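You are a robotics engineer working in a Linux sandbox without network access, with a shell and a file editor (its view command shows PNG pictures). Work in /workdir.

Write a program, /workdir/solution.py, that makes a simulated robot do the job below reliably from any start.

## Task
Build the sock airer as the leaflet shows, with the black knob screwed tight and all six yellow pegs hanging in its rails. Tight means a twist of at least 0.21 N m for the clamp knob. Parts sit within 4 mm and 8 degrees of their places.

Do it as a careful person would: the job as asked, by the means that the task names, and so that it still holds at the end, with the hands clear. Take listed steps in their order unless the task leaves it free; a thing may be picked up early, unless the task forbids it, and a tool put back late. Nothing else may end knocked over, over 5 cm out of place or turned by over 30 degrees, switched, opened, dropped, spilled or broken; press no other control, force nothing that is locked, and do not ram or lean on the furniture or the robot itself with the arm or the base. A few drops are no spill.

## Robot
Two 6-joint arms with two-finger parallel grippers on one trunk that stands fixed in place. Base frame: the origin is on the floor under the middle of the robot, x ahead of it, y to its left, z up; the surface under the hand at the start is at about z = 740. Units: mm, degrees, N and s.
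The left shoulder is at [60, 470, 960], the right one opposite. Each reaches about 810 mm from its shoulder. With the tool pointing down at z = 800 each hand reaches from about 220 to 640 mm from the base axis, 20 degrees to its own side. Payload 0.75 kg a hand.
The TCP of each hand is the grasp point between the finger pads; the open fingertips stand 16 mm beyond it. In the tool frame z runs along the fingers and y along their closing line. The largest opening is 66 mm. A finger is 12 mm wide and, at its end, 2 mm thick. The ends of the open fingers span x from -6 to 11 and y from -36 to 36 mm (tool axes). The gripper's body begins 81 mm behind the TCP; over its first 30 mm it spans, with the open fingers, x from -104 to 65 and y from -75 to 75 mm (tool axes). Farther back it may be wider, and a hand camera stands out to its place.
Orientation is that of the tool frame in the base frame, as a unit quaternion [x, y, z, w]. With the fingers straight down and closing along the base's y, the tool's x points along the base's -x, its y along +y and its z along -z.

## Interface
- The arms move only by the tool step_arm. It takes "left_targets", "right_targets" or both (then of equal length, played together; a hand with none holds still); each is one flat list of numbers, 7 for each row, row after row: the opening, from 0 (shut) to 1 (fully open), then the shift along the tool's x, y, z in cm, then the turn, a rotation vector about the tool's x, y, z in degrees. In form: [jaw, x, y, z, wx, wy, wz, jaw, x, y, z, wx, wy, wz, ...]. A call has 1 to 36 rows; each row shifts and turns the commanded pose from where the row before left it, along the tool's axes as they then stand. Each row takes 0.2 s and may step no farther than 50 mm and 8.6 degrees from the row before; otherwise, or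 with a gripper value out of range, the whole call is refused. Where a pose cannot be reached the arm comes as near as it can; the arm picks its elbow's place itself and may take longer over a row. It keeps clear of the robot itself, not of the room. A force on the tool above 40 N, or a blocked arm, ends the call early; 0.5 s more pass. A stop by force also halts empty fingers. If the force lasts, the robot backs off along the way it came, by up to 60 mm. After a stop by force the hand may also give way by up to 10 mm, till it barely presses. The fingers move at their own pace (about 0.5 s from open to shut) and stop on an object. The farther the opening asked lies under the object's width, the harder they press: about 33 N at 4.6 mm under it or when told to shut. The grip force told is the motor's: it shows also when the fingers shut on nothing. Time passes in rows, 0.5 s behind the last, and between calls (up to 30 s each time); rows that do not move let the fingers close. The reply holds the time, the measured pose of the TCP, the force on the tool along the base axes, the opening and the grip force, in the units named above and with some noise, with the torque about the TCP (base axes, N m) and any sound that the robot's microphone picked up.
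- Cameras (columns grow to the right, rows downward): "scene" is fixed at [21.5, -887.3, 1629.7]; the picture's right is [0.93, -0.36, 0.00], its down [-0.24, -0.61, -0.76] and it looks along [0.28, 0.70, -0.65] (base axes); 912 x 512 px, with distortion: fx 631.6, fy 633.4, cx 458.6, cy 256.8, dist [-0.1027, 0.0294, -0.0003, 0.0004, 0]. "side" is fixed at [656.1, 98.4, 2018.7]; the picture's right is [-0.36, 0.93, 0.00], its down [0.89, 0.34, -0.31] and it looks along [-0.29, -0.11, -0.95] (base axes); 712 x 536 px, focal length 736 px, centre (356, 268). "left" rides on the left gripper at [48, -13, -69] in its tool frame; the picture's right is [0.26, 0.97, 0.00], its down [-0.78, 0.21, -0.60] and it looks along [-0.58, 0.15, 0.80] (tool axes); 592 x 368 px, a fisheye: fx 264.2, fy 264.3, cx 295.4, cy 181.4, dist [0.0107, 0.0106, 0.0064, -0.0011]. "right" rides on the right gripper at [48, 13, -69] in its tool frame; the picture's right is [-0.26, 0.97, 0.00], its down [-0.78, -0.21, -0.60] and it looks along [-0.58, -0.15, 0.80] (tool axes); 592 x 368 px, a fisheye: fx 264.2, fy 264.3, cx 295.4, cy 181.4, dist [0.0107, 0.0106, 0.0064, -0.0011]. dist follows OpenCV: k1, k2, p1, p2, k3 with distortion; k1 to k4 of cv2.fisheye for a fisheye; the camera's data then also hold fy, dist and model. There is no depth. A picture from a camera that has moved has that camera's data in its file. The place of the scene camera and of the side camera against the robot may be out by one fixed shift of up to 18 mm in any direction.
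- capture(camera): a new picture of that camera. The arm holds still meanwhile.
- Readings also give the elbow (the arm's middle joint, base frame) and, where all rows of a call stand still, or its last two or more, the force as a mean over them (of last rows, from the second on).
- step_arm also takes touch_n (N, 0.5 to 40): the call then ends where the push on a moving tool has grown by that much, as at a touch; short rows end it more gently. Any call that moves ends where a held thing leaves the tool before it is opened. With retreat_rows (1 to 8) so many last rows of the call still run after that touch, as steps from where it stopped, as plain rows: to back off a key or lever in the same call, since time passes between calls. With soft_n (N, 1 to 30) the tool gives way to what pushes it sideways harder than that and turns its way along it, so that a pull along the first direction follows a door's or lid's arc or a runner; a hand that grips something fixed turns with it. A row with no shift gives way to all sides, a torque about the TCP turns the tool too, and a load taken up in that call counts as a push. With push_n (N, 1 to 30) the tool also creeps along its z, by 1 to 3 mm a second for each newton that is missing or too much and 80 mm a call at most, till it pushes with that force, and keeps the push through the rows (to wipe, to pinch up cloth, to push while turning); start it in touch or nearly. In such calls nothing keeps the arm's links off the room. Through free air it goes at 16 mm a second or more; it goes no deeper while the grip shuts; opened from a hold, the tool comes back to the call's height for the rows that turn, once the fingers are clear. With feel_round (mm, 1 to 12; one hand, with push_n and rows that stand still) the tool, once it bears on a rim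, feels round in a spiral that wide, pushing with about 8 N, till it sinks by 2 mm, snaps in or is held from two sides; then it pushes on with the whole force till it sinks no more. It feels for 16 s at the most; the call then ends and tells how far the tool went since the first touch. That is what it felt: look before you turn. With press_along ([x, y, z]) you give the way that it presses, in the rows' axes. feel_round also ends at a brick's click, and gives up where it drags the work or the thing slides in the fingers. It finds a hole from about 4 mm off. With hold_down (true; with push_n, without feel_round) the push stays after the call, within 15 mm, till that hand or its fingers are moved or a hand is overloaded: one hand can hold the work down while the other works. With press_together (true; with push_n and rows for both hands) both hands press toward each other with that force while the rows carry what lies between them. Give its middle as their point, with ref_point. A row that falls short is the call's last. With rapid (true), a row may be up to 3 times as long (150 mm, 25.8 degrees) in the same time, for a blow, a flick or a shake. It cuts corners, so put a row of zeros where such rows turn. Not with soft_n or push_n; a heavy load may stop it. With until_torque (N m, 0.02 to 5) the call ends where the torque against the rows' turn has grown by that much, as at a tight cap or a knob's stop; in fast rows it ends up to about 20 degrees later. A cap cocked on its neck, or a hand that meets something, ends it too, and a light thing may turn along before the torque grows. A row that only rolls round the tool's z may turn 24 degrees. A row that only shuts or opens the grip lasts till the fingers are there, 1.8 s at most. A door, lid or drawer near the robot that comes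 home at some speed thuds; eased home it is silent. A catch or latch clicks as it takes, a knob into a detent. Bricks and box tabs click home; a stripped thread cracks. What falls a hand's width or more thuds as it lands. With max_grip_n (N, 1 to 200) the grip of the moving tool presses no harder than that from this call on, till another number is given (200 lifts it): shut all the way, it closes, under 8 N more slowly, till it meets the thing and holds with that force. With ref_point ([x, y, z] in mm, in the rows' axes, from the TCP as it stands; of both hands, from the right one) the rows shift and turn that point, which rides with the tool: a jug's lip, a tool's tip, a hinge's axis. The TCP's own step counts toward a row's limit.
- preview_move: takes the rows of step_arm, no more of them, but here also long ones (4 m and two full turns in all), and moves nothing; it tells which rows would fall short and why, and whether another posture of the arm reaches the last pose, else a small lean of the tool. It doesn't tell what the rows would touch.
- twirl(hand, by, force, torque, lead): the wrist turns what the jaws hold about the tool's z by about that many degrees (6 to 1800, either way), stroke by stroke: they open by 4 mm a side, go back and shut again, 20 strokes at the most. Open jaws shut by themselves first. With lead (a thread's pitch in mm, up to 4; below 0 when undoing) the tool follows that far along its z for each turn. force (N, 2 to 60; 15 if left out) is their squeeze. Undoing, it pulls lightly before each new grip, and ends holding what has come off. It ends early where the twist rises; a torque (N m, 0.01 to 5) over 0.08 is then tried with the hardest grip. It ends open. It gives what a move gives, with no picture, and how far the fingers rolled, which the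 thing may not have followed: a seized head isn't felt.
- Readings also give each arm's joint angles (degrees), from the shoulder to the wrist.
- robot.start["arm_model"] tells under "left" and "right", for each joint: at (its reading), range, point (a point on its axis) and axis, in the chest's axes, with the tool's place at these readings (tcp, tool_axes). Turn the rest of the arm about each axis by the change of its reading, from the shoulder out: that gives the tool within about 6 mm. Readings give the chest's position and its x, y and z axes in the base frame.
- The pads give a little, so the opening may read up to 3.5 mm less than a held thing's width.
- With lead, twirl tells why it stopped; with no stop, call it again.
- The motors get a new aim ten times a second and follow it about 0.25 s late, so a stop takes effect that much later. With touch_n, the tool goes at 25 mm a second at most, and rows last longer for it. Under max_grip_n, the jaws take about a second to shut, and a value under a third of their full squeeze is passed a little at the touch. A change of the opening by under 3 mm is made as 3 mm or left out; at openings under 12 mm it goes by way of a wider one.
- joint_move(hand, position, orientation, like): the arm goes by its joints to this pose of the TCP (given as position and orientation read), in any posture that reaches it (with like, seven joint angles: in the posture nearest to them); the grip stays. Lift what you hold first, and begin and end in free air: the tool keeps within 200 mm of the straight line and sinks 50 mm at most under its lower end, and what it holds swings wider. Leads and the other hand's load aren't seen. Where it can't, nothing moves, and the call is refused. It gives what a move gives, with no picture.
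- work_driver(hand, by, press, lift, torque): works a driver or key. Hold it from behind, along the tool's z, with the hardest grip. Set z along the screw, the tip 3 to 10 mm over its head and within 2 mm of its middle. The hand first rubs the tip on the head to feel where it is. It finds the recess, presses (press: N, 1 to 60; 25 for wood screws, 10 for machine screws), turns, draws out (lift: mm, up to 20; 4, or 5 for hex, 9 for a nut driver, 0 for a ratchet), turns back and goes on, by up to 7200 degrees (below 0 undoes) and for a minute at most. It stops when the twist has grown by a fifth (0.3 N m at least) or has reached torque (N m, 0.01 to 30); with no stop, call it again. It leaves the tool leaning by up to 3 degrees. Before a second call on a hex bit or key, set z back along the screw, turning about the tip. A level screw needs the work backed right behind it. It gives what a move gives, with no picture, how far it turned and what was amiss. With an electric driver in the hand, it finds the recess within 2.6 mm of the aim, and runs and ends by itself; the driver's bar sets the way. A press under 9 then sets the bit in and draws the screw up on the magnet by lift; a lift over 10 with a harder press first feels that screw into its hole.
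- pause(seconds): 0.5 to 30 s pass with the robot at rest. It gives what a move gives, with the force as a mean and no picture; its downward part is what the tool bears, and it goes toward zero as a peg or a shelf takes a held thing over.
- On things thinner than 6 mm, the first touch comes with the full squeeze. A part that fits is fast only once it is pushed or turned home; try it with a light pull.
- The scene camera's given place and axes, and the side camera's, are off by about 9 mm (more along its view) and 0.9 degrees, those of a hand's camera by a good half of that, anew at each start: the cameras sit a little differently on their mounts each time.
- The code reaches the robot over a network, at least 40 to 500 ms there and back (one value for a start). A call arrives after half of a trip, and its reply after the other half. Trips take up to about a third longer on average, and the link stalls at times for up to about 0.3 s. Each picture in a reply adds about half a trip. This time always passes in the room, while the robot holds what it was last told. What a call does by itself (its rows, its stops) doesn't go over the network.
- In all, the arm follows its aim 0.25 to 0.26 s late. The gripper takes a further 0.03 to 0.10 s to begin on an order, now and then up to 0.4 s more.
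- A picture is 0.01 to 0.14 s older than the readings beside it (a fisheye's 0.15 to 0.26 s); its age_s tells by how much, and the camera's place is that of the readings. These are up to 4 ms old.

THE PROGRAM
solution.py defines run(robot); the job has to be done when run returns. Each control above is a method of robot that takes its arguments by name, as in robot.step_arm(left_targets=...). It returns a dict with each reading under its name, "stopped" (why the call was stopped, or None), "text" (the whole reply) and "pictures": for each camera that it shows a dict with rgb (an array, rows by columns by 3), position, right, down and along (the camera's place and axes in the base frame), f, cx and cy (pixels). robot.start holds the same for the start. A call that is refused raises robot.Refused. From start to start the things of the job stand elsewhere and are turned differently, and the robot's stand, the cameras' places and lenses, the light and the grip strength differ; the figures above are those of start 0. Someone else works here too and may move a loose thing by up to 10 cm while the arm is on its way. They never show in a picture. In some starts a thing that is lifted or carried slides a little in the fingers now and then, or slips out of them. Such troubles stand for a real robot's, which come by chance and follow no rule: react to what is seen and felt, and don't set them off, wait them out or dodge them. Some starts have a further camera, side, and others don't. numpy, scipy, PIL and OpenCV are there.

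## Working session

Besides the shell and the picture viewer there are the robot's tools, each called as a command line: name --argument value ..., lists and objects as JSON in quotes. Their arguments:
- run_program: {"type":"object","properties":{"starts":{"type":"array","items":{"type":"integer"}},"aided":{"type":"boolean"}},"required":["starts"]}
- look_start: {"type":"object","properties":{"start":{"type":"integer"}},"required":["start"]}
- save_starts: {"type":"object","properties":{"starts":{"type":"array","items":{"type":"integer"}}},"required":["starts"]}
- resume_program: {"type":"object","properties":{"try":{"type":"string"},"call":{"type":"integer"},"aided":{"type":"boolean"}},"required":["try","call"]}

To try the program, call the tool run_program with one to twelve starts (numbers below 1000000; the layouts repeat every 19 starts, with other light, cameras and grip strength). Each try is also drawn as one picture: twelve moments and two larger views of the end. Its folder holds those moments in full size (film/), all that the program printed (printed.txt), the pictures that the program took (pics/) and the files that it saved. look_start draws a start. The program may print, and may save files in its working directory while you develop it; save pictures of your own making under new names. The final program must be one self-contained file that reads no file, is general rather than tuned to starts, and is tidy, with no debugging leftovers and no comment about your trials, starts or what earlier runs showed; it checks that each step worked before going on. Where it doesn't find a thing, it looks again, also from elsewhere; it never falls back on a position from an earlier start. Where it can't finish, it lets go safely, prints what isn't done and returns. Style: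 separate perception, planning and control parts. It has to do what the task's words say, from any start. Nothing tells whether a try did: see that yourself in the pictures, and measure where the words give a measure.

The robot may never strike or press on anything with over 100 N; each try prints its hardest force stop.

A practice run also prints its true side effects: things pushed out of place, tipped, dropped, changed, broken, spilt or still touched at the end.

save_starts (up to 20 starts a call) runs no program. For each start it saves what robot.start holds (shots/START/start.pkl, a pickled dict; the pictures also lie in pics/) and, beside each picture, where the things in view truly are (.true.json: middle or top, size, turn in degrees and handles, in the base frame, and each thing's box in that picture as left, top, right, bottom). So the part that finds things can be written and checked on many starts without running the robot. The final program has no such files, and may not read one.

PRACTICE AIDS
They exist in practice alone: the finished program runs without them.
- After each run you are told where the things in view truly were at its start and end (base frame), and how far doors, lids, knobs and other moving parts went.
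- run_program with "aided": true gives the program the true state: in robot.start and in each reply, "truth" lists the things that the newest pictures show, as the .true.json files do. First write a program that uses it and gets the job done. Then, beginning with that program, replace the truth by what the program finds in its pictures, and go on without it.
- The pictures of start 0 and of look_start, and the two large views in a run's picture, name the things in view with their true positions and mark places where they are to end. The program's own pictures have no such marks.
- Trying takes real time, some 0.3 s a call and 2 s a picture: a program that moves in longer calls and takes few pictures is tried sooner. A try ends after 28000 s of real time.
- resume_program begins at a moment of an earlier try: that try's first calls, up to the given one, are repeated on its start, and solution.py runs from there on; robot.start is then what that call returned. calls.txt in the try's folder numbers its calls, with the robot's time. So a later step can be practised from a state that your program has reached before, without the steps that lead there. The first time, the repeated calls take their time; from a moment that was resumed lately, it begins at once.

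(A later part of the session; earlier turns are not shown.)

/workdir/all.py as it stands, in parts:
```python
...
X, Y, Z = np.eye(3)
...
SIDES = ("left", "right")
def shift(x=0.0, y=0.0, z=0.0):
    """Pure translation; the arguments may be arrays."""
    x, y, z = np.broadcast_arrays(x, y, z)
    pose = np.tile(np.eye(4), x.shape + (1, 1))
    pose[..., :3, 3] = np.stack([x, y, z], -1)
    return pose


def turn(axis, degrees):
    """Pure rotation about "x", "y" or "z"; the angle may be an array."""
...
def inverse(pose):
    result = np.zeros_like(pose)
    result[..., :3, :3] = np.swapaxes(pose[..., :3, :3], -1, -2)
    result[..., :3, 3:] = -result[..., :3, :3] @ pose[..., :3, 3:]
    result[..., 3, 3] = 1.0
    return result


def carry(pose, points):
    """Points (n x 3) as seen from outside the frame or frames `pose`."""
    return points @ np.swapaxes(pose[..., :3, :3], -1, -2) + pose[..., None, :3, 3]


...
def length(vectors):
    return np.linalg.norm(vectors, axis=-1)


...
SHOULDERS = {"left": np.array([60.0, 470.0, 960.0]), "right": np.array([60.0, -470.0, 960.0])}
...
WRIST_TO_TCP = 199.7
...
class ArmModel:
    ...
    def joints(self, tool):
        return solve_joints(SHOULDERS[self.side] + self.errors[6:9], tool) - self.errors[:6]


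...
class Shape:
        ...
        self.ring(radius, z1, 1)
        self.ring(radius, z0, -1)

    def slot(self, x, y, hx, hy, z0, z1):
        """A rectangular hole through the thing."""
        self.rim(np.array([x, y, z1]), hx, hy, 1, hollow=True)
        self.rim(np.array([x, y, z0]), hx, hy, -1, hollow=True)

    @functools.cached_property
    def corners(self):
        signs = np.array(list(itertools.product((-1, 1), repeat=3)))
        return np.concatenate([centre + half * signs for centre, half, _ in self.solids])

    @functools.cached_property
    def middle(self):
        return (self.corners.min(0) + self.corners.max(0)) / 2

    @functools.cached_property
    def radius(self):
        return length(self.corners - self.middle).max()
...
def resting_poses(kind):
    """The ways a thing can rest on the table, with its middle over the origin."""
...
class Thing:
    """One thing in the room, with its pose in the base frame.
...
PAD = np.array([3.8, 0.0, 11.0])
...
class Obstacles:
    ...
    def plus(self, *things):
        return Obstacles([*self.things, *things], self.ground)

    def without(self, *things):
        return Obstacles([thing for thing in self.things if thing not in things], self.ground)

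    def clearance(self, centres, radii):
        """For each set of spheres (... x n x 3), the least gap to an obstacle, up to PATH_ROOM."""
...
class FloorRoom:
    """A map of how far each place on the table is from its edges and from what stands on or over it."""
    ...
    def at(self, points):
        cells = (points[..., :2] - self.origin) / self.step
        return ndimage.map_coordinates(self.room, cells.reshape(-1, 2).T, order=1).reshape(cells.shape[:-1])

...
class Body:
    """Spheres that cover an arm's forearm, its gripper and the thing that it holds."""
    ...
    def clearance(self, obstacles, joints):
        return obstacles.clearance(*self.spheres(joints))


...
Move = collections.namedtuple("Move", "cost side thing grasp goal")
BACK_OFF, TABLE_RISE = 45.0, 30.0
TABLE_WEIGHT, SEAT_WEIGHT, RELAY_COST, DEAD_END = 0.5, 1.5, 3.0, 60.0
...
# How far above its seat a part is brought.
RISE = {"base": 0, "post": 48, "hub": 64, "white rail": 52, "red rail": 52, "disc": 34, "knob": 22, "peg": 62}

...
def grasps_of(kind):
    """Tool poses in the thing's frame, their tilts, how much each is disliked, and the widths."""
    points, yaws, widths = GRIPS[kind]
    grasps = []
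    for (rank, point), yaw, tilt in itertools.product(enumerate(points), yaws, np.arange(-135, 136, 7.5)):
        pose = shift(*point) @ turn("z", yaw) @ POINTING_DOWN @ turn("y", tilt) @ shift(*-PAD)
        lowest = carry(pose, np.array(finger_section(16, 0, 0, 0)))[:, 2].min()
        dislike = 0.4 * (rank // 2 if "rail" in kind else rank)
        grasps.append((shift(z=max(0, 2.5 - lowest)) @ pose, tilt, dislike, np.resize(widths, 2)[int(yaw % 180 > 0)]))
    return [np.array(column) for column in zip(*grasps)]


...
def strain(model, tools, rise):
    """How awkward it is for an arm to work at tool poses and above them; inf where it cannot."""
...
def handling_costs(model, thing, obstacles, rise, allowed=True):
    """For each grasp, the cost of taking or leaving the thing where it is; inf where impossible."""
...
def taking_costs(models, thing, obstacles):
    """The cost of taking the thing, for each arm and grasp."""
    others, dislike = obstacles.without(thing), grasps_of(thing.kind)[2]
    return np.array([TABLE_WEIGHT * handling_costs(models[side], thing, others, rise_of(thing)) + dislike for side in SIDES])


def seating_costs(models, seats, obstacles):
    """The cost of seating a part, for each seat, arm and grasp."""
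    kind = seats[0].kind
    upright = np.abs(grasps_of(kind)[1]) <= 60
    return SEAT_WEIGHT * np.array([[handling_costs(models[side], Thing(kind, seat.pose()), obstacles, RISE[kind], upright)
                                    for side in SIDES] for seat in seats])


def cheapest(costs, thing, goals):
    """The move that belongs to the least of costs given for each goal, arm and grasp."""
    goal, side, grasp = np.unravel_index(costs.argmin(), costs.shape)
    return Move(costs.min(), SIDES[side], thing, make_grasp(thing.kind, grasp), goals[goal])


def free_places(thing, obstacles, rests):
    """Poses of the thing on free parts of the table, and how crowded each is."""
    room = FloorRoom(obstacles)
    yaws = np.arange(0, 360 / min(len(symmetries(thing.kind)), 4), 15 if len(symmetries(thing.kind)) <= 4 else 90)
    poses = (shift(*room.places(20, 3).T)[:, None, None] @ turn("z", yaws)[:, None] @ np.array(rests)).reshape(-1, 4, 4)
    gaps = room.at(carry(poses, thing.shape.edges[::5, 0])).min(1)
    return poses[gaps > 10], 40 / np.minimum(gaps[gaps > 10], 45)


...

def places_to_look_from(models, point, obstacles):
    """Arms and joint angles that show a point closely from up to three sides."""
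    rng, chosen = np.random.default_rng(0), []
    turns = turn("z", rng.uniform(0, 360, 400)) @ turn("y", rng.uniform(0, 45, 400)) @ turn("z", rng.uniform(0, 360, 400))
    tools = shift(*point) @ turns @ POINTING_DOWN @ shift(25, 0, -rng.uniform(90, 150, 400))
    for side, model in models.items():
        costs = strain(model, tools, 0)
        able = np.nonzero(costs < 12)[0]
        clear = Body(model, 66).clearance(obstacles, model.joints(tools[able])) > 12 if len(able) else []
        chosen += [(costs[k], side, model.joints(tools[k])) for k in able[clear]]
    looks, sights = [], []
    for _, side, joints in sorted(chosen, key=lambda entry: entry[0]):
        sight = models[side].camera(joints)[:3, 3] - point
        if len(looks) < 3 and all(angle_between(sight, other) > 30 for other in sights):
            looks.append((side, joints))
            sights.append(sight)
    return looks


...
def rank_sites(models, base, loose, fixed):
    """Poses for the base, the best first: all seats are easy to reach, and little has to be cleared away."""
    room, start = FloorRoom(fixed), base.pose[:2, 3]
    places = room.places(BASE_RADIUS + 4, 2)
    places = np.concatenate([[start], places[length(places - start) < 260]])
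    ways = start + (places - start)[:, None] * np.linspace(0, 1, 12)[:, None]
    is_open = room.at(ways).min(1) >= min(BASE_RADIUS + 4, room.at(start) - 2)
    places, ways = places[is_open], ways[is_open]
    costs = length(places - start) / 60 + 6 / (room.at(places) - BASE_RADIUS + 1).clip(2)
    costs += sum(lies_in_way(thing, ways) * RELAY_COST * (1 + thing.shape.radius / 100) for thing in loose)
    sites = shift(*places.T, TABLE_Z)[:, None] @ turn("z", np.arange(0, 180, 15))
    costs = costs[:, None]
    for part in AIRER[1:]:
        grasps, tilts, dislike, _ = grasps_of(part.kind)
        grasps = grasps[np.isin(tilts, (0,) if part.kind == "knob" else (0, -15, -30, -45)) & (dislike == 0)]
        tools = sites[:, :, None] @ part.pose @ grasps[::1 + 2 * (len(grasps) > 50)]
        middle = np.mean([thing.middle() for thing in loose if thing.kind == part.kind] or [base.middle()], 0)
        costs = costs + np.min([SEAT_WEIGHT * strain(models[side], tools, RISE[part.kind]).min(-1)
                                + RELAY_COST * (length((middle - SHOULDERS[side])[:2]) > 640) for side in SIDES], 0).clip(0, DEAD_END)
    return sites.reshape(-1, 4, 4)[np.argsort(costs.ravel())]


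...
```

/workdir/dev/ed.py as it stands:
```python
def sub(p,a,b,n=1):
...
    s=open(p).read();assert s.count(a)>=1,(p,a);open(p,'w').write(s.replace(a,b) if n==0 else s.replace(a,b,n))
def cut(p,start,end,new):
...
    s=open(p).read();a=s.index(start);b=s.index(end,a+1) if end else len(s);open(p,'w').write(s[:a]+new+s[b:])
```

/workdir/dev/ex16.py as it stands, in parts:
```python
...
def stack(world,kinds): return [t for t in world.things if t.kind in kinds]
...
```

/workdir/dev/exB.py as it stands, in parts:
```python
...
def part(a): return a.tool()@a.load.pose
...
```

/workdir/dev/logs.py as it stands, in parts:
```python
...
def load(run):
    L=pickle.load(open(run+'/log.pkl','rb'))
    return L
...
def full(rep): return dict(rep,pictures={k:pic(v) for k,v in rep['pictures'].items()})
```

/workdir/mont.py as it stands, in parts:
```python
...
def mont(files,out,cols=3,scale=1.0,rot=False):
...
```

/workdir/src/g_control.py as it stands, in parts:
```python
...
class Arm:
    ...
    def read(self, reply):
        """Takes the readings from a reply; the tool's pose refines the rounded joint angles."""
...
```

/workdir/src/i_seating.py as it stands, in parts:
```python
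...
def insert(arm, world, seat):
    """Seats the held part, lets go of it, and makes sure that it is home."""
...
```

```bash
cd /workdir; cp -r src dev/src_ctx5; cat dev/ed.py dev/logs.py; cat > /tmp/e.py <<'EOF'
exec(open('/workdir/dev/ed.py').read())
cut('f_grasps','def free_places(','def places_to_look_from(','''def free_places(thing, obstacles, rests, count):
    """Up to `count` poses of the thing on free parts of the table, and how crowded or unsteady each is."""
    room, rng, draws = FloorRoom(obstacles), np.random.default_rng(0), 6 * count
    spots = rng.choice(np.append(room.places(20, 1), [room.origin], 0), draws)
    poses = shift(*spots.T) @ turn("z", rng.uniform(0, 360, draws)) @ rng.choice(rests, draws)
    gaps = room.at(carry(poses, thing.shape.edges[::len(thing.shape.edges) // 30, 0])).min(1)
    free = np.nonzero(gaps > 10)[0][:count]
    is_upright = poses[free, 2, 2] > 0.9
    return poses[free], 40 / np.minimum(gaps[free], 45) + (12 * is_upright if thing.kind == "post" else 3 * ~is_upright)


def rough_costs(model, places, grasps, *surroundings):
    """Costs of handling a thing on the table that mind only the wrist's room, for each set of obstacles, place and grasp."""
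    costs = np.full((len(surroundings), len(places), len(grasps)), np.inf, np.float32)
    wrists = carry(places, carry(grasps, Z[None] * -WRIST_TO_TCP)[:, 0]) - SHOULDERS[model.side]
    closing, pointing = (places[:, 2, :3] @ grasps[:, :3, axis].T for axis in (1, 2))
    pairs = np.argwhere((np.abs(closing) < 0.2) & (pointing < -0.48) & (length(wrists) < 610))
    for place, grasp in (chunk.T for chunk in np.array_split(pairs, len(pairs) // 5000 + 1) if len(chunk)):
        tools = places[place] @ grasps[grasp]
        strains = TABLE_WEIGHT * strain(model, tools, TABLE_RISE)
        for row, obstacles in zip(costs, surroundings):
            room = obstacles.clearance(carry(tools, np.outer([-110, -160, -210], Z)), np.full(3, 48.0))
            row[place, grasp] = np.where(room > 0, strains, np.inf)
    return costs


def best_relay(models, thing, seating, now, later):
    """The best way to put the thing down elsewhere, given the costs of seating it and the obstacles then.

    It may take up to two more such moves before the thing can be seated.
    """
    taking = taking_costs(models, thing, now)
    now, later = now.without(thing), later.without(thing)
    grasps, _, dislike, _ = grasps_of(thing.kind)
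    rests = resting_poses(thing.kind)[:3 if thing.kind == "post" or thing.pose[2, 2] < 0.9 else 1]
    places, awkwardness = free_places(thing, now.plus(*later.things), rests, 500000 // len(grasps))
    best = Move(np.inf, None, thing, None, None)
    if not len(places) or np.isinf(taking).all():
        return best
    rough = np.stack([rough_costs(models[side], places, grasps, now, later) for side in SIDES], 2)
    onward = seating + dislike
    for _ in range(2):
        from_place = (rough[1] + onward).min((1, 2)) + awkwardness
        onward = np.minimum(seating, (rough[0] + from_place[:, None, None]).min(0) + 2 * RELAY_COST) + dislike

    def total(putting, retaking):
        rest = np.minimum((retaking + onward).min((-1, -2)), DEAD_END + np.minimum(putting.min(-1), 9).sum(-1))
        return taking + putting + rest[..., None, None] + RELAY_COST

    outlook = total(*rough).min((1, 2)) + awkwardness
    for tried in range(100):
        if outlook.min() + tried / 8 >= best.cost:
            break
        k = outlook.argmin()
        exact = [[handling_costs(models[side], Thing(thing.kind, places[k]), obstacles, TABLE_RISE, np.isfinite(costs[k, s]))
                  for s, side in enumerate(SIDES)] for obstacles, costs in zip((now, later), rough)]
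        move = cheapest(total(*TABLE_WEIGHT * np.array(exact))[None] + awkwardness[k], thing, places[[k]])
        best = move if move.cost < best.cost else best
        outlook += np.exp(-length(places[:, :2, 3] - places[k, :2, 3]) / 15) / 2
        outlook[k] = np.inf
    return best


def place_for_load(model, load, opening, obstacles):
    """A free place where an arm can put down what it holds, however it holds it; None if there is none."""
    places, awkwardness = free_places(load, obstacles, resting_poses(load.kind)[:3], 5000)
    costs = rough_costs(model, places, inverse(load.pose)[None], obstacles)[0, :, 0] + awkwardness
    for k in np.argsort(costs)[:min(200, np.isfinite(costs).sum())]:
        tool = places[k] @ inverse(load.pose)
        stations = np.array([tool, shift(z=TABLE_RISE) @ tool, tool @ shift(z=-BACK_OFF)])
        if Body(model, opening).clearance(obstacles, model.joints(stations)).min() > 0:
            return places[k]
    return None


''')
sub('f_grasps','''RISE = {"base": 0,''','''RISE = {"base": 0,''')
sub('f_grasps','''

@functools.cache
def grasps_of(kind):''','''# The tilts of the tool for seating a part; the camera has to see the foot of one that goes into a hole.
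SEATING_TILTS = {"post": (-15, 0), "peg": (-30, 7.5)}


@functools.cache
def grasps_of(kind):''')
sub('f_grasps','''turn("y", tilt) @ shift(*-PAD)
''','''turn("y", tilt) @ shift(*-PAD)
        pose = pose @ shift(z=-2.0 * (kind in SEATING_TILTS and abs(tilt) > 30))
''')
sub('f_grasps','''def seating_costs(models, seats, obstacles):''','''def fit_for_seating(kind):
    """Which grasps of a part will do for seating it."""
    low, high = SEATING_TILTS.get(kind, (-60, 60))
    return (low <= grasps_of(kind)[1]) & (grasps_of(kind)[1] <= high)


def seating_costs(models, seats, obstacles):''')
sub('f_grasps','''    upright = np.abs(grasps_of(kind)[1]) <= 60
''','')
sub('f_grasps','obstacles, RISE[kind], upright)','obstacles, RISE[kind], fit_for_seating(kind))')
sub('f_grasps','''& (dislike == 0)]''','''& (dislike == 0) & fit_for_seating(part.kind)]''')
sub('f_grasps','''        costs = costs + np.min([SEAT_WEIGHT * strain(models[side], tools, RISE[part.kind]).min(-1)
                                + RELAY_COST * (''','''        handover = RELAY_COST * (8 if part.kind == "post" else 1)
        costs = costs + np.min([SEAT_WEIGHT * strain(models[side], tools, RISE[part.kind]).min(-1)
                                + handover * (''')
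EOF
python /tmp/e.py; export OMP_NUM_THREADS=1; time python dev/sim.py 0 1 2 3 10 12
```

```text
def sub(p,a,b,n=1):
    p='/workdir/src/'+p.removesuffix('.py')+'.py' if '/' not in p else p
    s=open(p).read();assert s.count(a)>=1,(p,a);open(p,'w').write(s.replace(a,b) if n==0 else s.replace(a,b,n))
def cut(p,start,end,new):
    p='/workdir/src/'+p.removesuffix('.py')+'.py' if '/' not in p else p
    s=open(p).read();a=s.index(start);b=s.index(end,a+1) if end else len(s);open(p,'w').write(s[:a]+new+s[b:])
import pickle,cv2,glob,numpy as np
def load(run):
    L=pickle.load(open(run+'/log.pkl','rb'))
    return L
def pic(p): return dict(p,rgb=cv2.imdecode(p['rgb'],1))
def full(rep): return dict(rep,pictures={k:pic(v) for k,v in rep['pictures'].items()})
0 [0. 0.] site [324. -36.] 150 21s  ~peg ~knob ~disc slider23/101 ~peg POSTr8/75 HUBr15/79 WHITl15/68 RED l30/65 DISCr15/74 KNOBr15/78 PEGr0/83 PEGl8/72 PEGr8/63 PEGr8/62 PEGr30/66 PEGr23/56
1 [0. 0.] site [324. -36.] 150 23s  ~knob ~disc slidel23/77 ~peg ~peg POSTr8/75 HUBr15/79 WHITl15/65 RED l23/60 DISCr15/74 KNOBr15/78 PEGr0/83 PEGl8/72 PEGr30/66 PEGr8/63 PEGr8/62 PEGr23/56
2 [ 0. 50.] site [324.  36.] 60 27s  ~knob ~disc slidel8/84 ~peg ~peg ~peg ~peg POSTr15/62 HUBr23/68 WHITl8/70 RED l0/75 DISCl15/78 KNOBl15/78 PEGl0/79 PEGl0/71 PEGr15/74 PEGl23/76 PEGl30/65 PEGr8/74
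3 [0. 0.] site [324. -36.] 150 16s  ~peg ~peg slider15/93 ~peg POSTr8/75 HUBr30/96 WHITl15/65 RED l30/65 DISCl23/67 KNOBr15/78 PEGr0/83 PEGl8/72 PEGr30/66 PEGr8/63 PEGr23/56 PEGr8/62
10 [ 50. -50.] site [384. -96.] 135 111s LOOP ~knob ~disc slider15/97 ~peg ~peg ~peg POSTr8/79 HUBr8/74 WHITl23/51 ~red  ~red  ~red  ~red  ~red  ~red  ~red  ~red  ~peg ~peg ~peg ~peg ~peg ~peg ~peg ~peg ~peg ~peg ~peg ~peg ~peg ~peg ~peg ~peg ~peg ~peg
12 [ 0. 50.] site [336.  36.] 60 17s  ~peg ~knob slidel23/85 ~peg ~peg POSTr15/60 HUBr23/66 WHITl8/68 RED l0/69 DISCl15/76 KNOBl15/76 PEGl0/78 PEGl0/69 PEGl15/69 PEGr23/82 PEGr8/60 PEGl30/63
real	2m30.157s
user	3m29.310s
sys	0m4.723s
```

```bash
cd /workdir; cut -c1-150 view/sim10.txt | head -50
```

```text
site [508. -53.] [384. -96.] 135.0
relay for knob 6 [ 375. -113.] 9.5 right [ 366. -468.]
relay for disc 5 [353. -19.] 11.1 right [ 612. -438.]
slide 4.5 right
relay for peg 9 [ 482. -184.] inf None None
relay for peg 10 [ 506. -184.] 11.6 right [390.  30.]
relay for peg 9 [ 482. -184.] 29.8 right [ 334.44 -572.01]
relay for peg 9 [ 336. -540.] 17.2 right [ 342. -546.]
direct post 1 [ 555. -277.] 3.9 right
direct hub 2 [ 542. -373.] 3.6 right
direct white rail 3 [534. 197.] 13.1 left
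relay for white rail 3 [534. 197.] 14.4 left [474. 210.]
direct red rail 4 [474.  96.] inf left
relay for red rail 4 [474.  96.] 21.0 left [444.  84.]
direct red rail 4 [444.  84.] inf left
relay for red rail 4 [444.  84.] 20.9 left [444.  84.]
direct red rail 4 [444.  84.] inf left
relay for red rail 4 [444.  84.] 20.9 left [444.  84.]
direct red rail 4 [444.  84.] inf left
relay for red rail 4 [444.  84.] 20.9 left [444.  84.]
direct red rail 4 [444.  84.] inf left
relay for red rail 4 [444.  84.] 20.9 left [444.  84.]
direct red rail 4 [444.  84.] inf left
relay for red rail 4 [444.  84.] 20.9 left [444.  84.]
direct red rail 4 [444.  84.] inf left
relay for red rail 4 [444.  84.] 20.9 left [444.  84.]
direct red rail 4 [444.  84.] inf left
relay for red rail 4 [444.  84.] 20.9 left [444.  84.]
direct red rail 4 [444.  84.] inf left
relay for red rail 4 [444.  84.] 20.9 left [444.  84.]
free red rail ['peg', 'peg', 'peg', 'peg'] [0.94 0.94 0.94 0.94]
relay for peg 10 [390.  30.] 11.3 left [378. 240.]
direct red rail 4 [444.  84.] inf left
relay for red rail 4 [444.  84.] 15.4 left [426.  60.]
free red rail ['peg', 'peg', 'peg', 'peg'] [0.94 0.94 0.94 0.94]
relay for peg 10 [378. 240.] 10.5 left [378. 228.]
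direct red rail 4 [444.  84.] inf left
relay for red rail 4 [444.  84.] 15.1 left [408.  78.]
free red rail ['peg', 'peg', 'peg', 'peg'] [0.94 0.94 0.94 0.94]
relay for peg 10 [378. 228.] 10.5 left [378. 228.]
direct red rail 4 [444.  84.] inf left
relay for red rail 4 [444.  84.] 15.1 left [408.  78.]
free red rail ['peg', 'peg', 'peg', 'peg'] [0.94 0.94 0.94 0.94]
relay for peg 10 [378. 228.] 10.5 left [378. 228.]
direct red rail 4 [444.  84.] inf left
relay for red rail 4 [444.  84.] 15.1 left [408.  78.]
free red rail ['peg', 'peg', 'peg', 'peg'] [0.94 0.94 0.94 0.94]
relay for peg 10 [378. 228.] 10.5 left [378. 228.]
direct red rail 4 [444.  84.] inf left
relay for red rail 4 [444.  84.] 15.1 left [408.  78.]
```

```bash
cd /workdir; cat > /tmp/e.py <<'EOF'
exec(open('/workdir/dev/ed.py').read())
sub('f_grasps','''        onward = np.minimum(seating, (rough[0] + from_place[:, None, None]).min(0) + 2 * RELAY_COST) + dislike
''','''        onward = np.minimum(seating, (rough[0] + from_place[:, None, None]).min(0) + 2 * RELAY_COST) + dislike
    onward = np.where(taking < 9, seating + dislike, onward)
''')
sub('f_grasps','''RELAY_COST * (8 if part.kind == "post" else 1)''','''RELAY_COST * (6 if part.shape.radius > 60 else 1)''')
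sub('f_grasps','''np.random.default_rng(0), 6 * count''','''np.random.default_rng(0), 25000''')
EOF
python /tmp/e.py; export OMP_NUM_THREADS=1; time python dev/sim.py 10 4 5 6 7 8 9 11 13 14 15 16 17 18
```

```text
10 [ 50. -50.] site [384. -84.] 165 24s  ~knob ~disc slider23/87 ~peg ~peg ~peg POSTr8/75 ~peg HUBr8/70 ~whit WHITr15/74 ~red  RED r15/90 DISCr8/70 KNOBr15/79 PEGr0/81 PEGr0/70 PEGr8/68 PEGr30/67 PEGr23/62 PEGr30/59
4 [  0. -50.] site [324. -60.] 150 21s  ~peg ~knob slider15/84 POSTr0/74 HUBr8/76 WHITl23/66 RED l38/63 DISCl30/70 KNOBr8/75 PEGr0/88 PEGr0/63 PEGr8/62 PEGr15/61 PEGr30/73 PEGr8/69
5 [ 0. 50.] site [324.  36.] 60 29s  ~peg ~peg ~knob ~disc slidel15/85 ~peg POSTr15/62 ~hub HUBr23/68 WHITl0/67 RED l0/75 DISCl8/69 KNOBl15/78 PEGl0/79 PEGr8/81 PEGl0/71 PEGl15/72 PEGr23/84 ~peg ~peg ~peg PEGl30/65
6 [50.  0.] site [372. -36.] 75 20s  ~knob ~disc slider23/91 ~peg POSTr15/74 ~peg HUBr8/58 WHITl38/71 RED l23/63 DISCr23/77 KNOBr15/69 PEGr0/80 PEGr8/74 PEGl23/67 PEGr8/63 PEGr30/64 PEGr30/50
7 [ 0. 50.] site [336.  36.] 60 25s  ~peg ~disc slidel15/89 ~peg ~peg ~peg POSTr15/60 ~peg HUBr23/66 WHITl8/68 RED l23/76 DISCl15/76 KNOBl15/76 PEGl0/78 PEGr8/79 PEGr15/73 PEGl23/73 PEGl23/75 PEGl30/63
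8 [50. 50.] site [372.  36.] 60 25s  ~knob ~disc slidel30/80 ~peg ~peg ~peg ~peg POSTr15/51 ~hub HUBr30/70 WHITl0/55 RED l0/66 DISCl15/69 KNOBl15/69 PEGl0/74 PEGr8/73 PEGr15/66 PEGl15/63 PEGl23/63 PEGl30/54
9 [-50.  50.] site [276.  12.] 165 23s  ~disc slidel8/83 ~peg POSTr15/78 HUBr15/72 WHITl0/71 RED l0/74 DISCl8/70 KNOBr15/72 PEGr0/76 PEGl0/78 PEGr8/59 PEGr8/59 PEGr30/52 PEGr30/49
11 [  0. 100.] site [324.  60.] 60 24s  ~peg ~disc slidel0/84 ~peg ~peg ~peg POSTr15/52 HUBr30/71 WHITl0/74 RED l0/80 DISCl8/76 KNOBr23/60 PEGl0/77 PEGl0/85 PEGr8/74 PEGl8/74 PEGr15/67 PEGl30/73
13 [0. 0.] site [324.  48.] 60 26s  ~disc slider23/78 ~peg ~peg ~peg POSTr15/58 ~peg HUBr23/64 WHITl0/71 RED l15/70 DISCl8/72 KNOBr23/60 PEGl0/82 PEGr8/77 PEGr15/71 PEGl15/75 PEGl30/69 PEGl8/77
14 [  0. 150.] site [420. 168.] 60 25s  slidel0/89 ~peg ~disc ~peg ~post POSTl0/80 ~peg HUBl38/81 WHITl0/76 RED l0/86 DISCl8/80 KNOBl30/95 PEGl0/71 PEGl0/72 PEGl15/70 PEGl0/93 PEGl23/69 PEGr30/55
15 [ 50. -50.] site [384. -84.] 165 21s  ~peg ~knob slider23/87 ~peg POSTr15/84 HUBr8/70 ~whit WHITr23/77 ~red  RED r15/90 DISCl38/63 KNOBr15/79 PEGr0/81 PEGr0/70 PEGr8/68 PEGr23/62 PEGr30/67 PEGr30/59
16 [0. 0.] site [336. -36.] 75 16s  ~peg ~disc slidel23/72 ~peg POSTr8/72 HUBr15/76 WHITl15/60 RED l30/72 DISCr15/75 KNOBl30/74 PEGr0/87 PEGr0/73 PEGl15/70 PEGr30/71 PEGr15/63 PEGr30/59
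17 [0. 0.] site [336. -36.] 75 18s  ~peg ~knob slidel23/72 ~peg POSTr8/72 HUBr8/66 WHITl23/66 RED l38/79 DISCl23/66 KNOBr15/76 PEGr0/87 PEGr0/73 PEGl15/70 PEGr8/61 PEGr30/71 PEGr30/59
18 [  0. -50.] site [336. -48.] 165 19s  ~knob ~disc slider23/85 ~peg POSTr8/76 HUBr8/70 WHITl30/67 RED l30/71 DISCr15/78 KNOBr15/79 PEGr0/82 PEGr0/65 PEGr8/64 PEGl23/68 PEGr23/61 PEGr30/60
real	2m41.336s
user	5m7.525s
sys	0m7.789s
```

```bash
cd /workdir; for s in 2 4 8; do echo == $s; grep -n -B1 "TROUBLE" runs/024_start$s/trace.txt | cut -c1-170 | grep -v "^--" | head -44; done | grep -A1 -E "==|watch" | grep -v "^--" | head -70
```

```text
== 2
114- 185  429.3   58 says joint_move ['stopped (right hand): the held thing left the tool; the commanded pose is now the measured one'] 
182- 298  723.4   97 watch [-0.  0.  0.]  [v047]
183: 298  723.4   97 TROUBLE the airer is not where it was ['    ~~~~~^^^^^^^^^^^^^^^^^^^^^^^^^^^^^^^^^^^^^^^^^^^^^^^^^^^^^^^^^^^^^^^^^^^', '    watch_tower(arm, world)',
406- 558 1294.8  128 SEATED peg 7.91 0.32  [v103]
== 4
100- 139  343.5   43 watch [0. 0. 0.]  [v026]
101: 139  343.5   43 TROUBLE the airer is not where it was ['    ~~~~~~~~~~~~~~^^^^^^^^^^^^^^^^^^', '    watch_tower(arm, world, WIDE)', '  File "solution.py", line 1846,
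308- 405  882.5   73 SEATED peg -0.05 0.27  [v084]
319- 451 1003.8   84 watch [-0.74  0.48 -0.64] ba 0.22/133.9 hu 0.21/137.5 wh 0.19/139.6 re 0.24/-132.7 di 0.21/137.8 kn 0.18/137.8  [v086]
320: 451 1003.8   84 TROUBLE the airer is not where it was ['    ~~~~~~~~~~~~~~^^^^^^^^^^^^^^^^^^', '    watch_tower(arm, world, WIDE)', '  File "solution.py", line 1846,
325- 460 1019.7   85 look at peg 0.26 [  1.44   0.55  -0.03  -0.01  -0.02 123.83]  [v088]
427- 612 1375.2  111 watch [1.54 0.5  0.42] wh 0.15/137.8 re 0.26/-139.7  [v112]
428: 612 1375.2  111 TROUBLE the airer is not where it was ['    ~~~~~~~~~~~~~~^^^^^^^^^^^^^^^^^^', '    watch_tower(arm, world, WIDE)', '  File "solution.py", line 1846,
478- 668 1513.9  120 watch [-0.48  0.43  0.25] ba 0.16/133.7 wh 0.25/137.8 re 0.31/-138.2 di 0.24/135.0 kn 0.25/135.0  [v116]
479: 668 1513.9  120 TROUBLE the airer is not where it was ['    ~~~~~~~~~~~~~~^^^^^^^^^^^^^^^^^^', '    watch_tower(arm, world, WIDE)', '  File "solution.py", line 1846,
565- 748 1713.8  138 SEATED peg 8.33 0.29  [v126]
704- 894 2114.6  199 watch [ 1.29 -0.65 -0.14] ba 0.31/133.7 hu 0.11/136.3 wh 0.32/139.1 re 0.23/-136.0 di 0.32/136.4  [v131]
705: 894 2114.6  199 TROUBLE the airer is not where it was ['    ~~~~~~~~~~~~~~^^^^^^^^^^^^^^^^^^', '    watch_tower(arm, world, WIDE)', '  File "solution.py", line 1846,
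757- 952 2256.9  208 watch [-0.26 -0.63 -0.42] ba 0.03/133.8 hu 0.04/135.8 wh 0.27/138.4 re 0.18/-136.7 di 0.24/135.9 kn 0.22/135.9  [v136]
758: 952 2256.9  208 TROUBLE the airer is not where it was ['    ~~~~~^^^^^^^^^^^^^^^^^^^^^^^^^^^^^^^^^^^^^^^^^^^^^^^^^^^^^^^^^^^^^^^', '    watch_tower(arm, world)', '  
803-1004 2389.3  218 watch [ 0.16 -0.84  0.17] ba 0.31/133.9 po 0.04/135.9 wh 0.25/138.6 re 0.13/-136.8 di 0.26/135.9 kn 0.21/135.9  [v140]
804:1004 2389.3  218 TROUBLE the airer is not where it was ['    ~~~~~~~~~~~~~~^^^^^^^^^^^^^^^^^^', '    watch_tower(arm, world, WIDE)', '  File "solution.py", line 1846,
849-1056 2520.3  227 watch [ 0.23 -0.6  -0.86] ba 0.15/133.9 po 0.03/136.3 wh 0.27/138.6 re 0.12/-135.8 di 0.28/136.3 kn 0.31/136.3  [v144]
850:1056 2520.3  227 TROUBLE the airer is not where it was ['    ~~~~~~~~~~~~~~^^^^^^^^^^^^^^^^^^', '    watch_tower(arm, world, WIDE)', '  File "solution.py", line 1846,
896-1109 2649.1  236 watch [ 0.29 -0.43 -0.13] ba 0.27/133.9 po 0.02/135.9 hu 0.06/135.8 wh 0.23/138.2 re 0.14/-136.3 di 0.25/135.9 kn 0.21/135.9  [v148]
897:1109 2649.1  236 TROUBLE the airer is not where it was ['    ~~~~~~~~~~~~~~^^^^^^^^^^^^^^^^^^', '    watch_tower(arm, world, WIDE)', '  File "solution.py", line 1846,
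== 8
102- 172  424.5   55 watch [0.76 0.62 0.29] ba 0.22/74.3  [v027]
103: 172  424.5   55 TROUBLE the airer is not where it was ['    ~~~~~~~~~~~~~~^^^^^^^^^^^^^^^^^^', '    watch_tower(arm, world, WIDE)', '  File "solution.py", line 1846,
117- 224  567.7   73 watch [-0.31 -0.17 -0.1 ] ba 0.19/74.3  [v031]
118: 224  567.7   73 TROUBLE the airer is not where it was ['    ~~~~~~~~~~~~~~^^^^^^^^^^^^^^^^^^', '    watch_tower(arm, world, WIDE)', '  File "solution.py", line 1846,
133- 276  710.0   90 watch [0.44 0.21 0.14] ba 0.04/74.0  [v035]
134: 276  710.0   90 TROUBLE the airer is not where it was ['    ~~~~~~~~~~~~~~^^^^^^^^^^^^^^^^^^', '    watch_tower(arm, world, WIDE)', '  File "solution.py", line 1846,
139- 284  725.5   90 look at post 0.18 [-2.22 -0.62 -0.28  0.03 -0.   -6.08]  [v037]
```

```bash
cd /workdir; cat mont.py; python - <<'EOF'
import cv2,sys
sys.path.insert(0,'.')
from mont import mont
ims=[cv2.imread(p) for p in ['runs/024_start8/v026.jpg','runs/024_start8/v027.jpg','runs/024_start8/v031.jpg','runs/024_start8/v035.jpg','runs/024_start4/v026.jpg','runs/024_start2/v047.jpg']]
mont(ims,'view/a.png',2,.62)
EOF
```

```text
import sys,cv2,numpy as np
def mont(files,out,cols=3,scale=1.0,rot=False):
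    ims=[]
    for f in files:
        im=cv2.imread(f) if isinstance(f,str) else f
        if rot: im=im[::-1,::-1].copy()
        im=cv2.resize(im,None,fx=scale,fy=scale,interpolation=cv2.INTER_CUBIC if scale>1 else cv2.INTER_AREA)
        if isinstance(f,str): cv2.putText(im,f.split('/')[-1][:-4],(3,14),0,0.5,(0,255,255),1)
        ims.append(im)
    h=max(i.shape[0] for i in ims);w=max(i.shape[1] for i in ims)
    ims=[cv2.copyMakeBorder(i,0,h-i.shape[0],0,w-i.shape[1],0) for i in ims]
    cols=min(cols,len(ims))
    while len(ims)%cols: ims.append(np.zeros_like(ims[0]))
    cv2.imwrite(out,np.vstack([np.hstack(ims[i:i+cols]) for i in range(0,len(ims),cols)]))
if __name__=='__main__':
    mont(sys.argv[4:],sys.argv[1],int(sys.argv[2]),abs(float(sys.argv[3])),float(sys.argv[3])<0)
```

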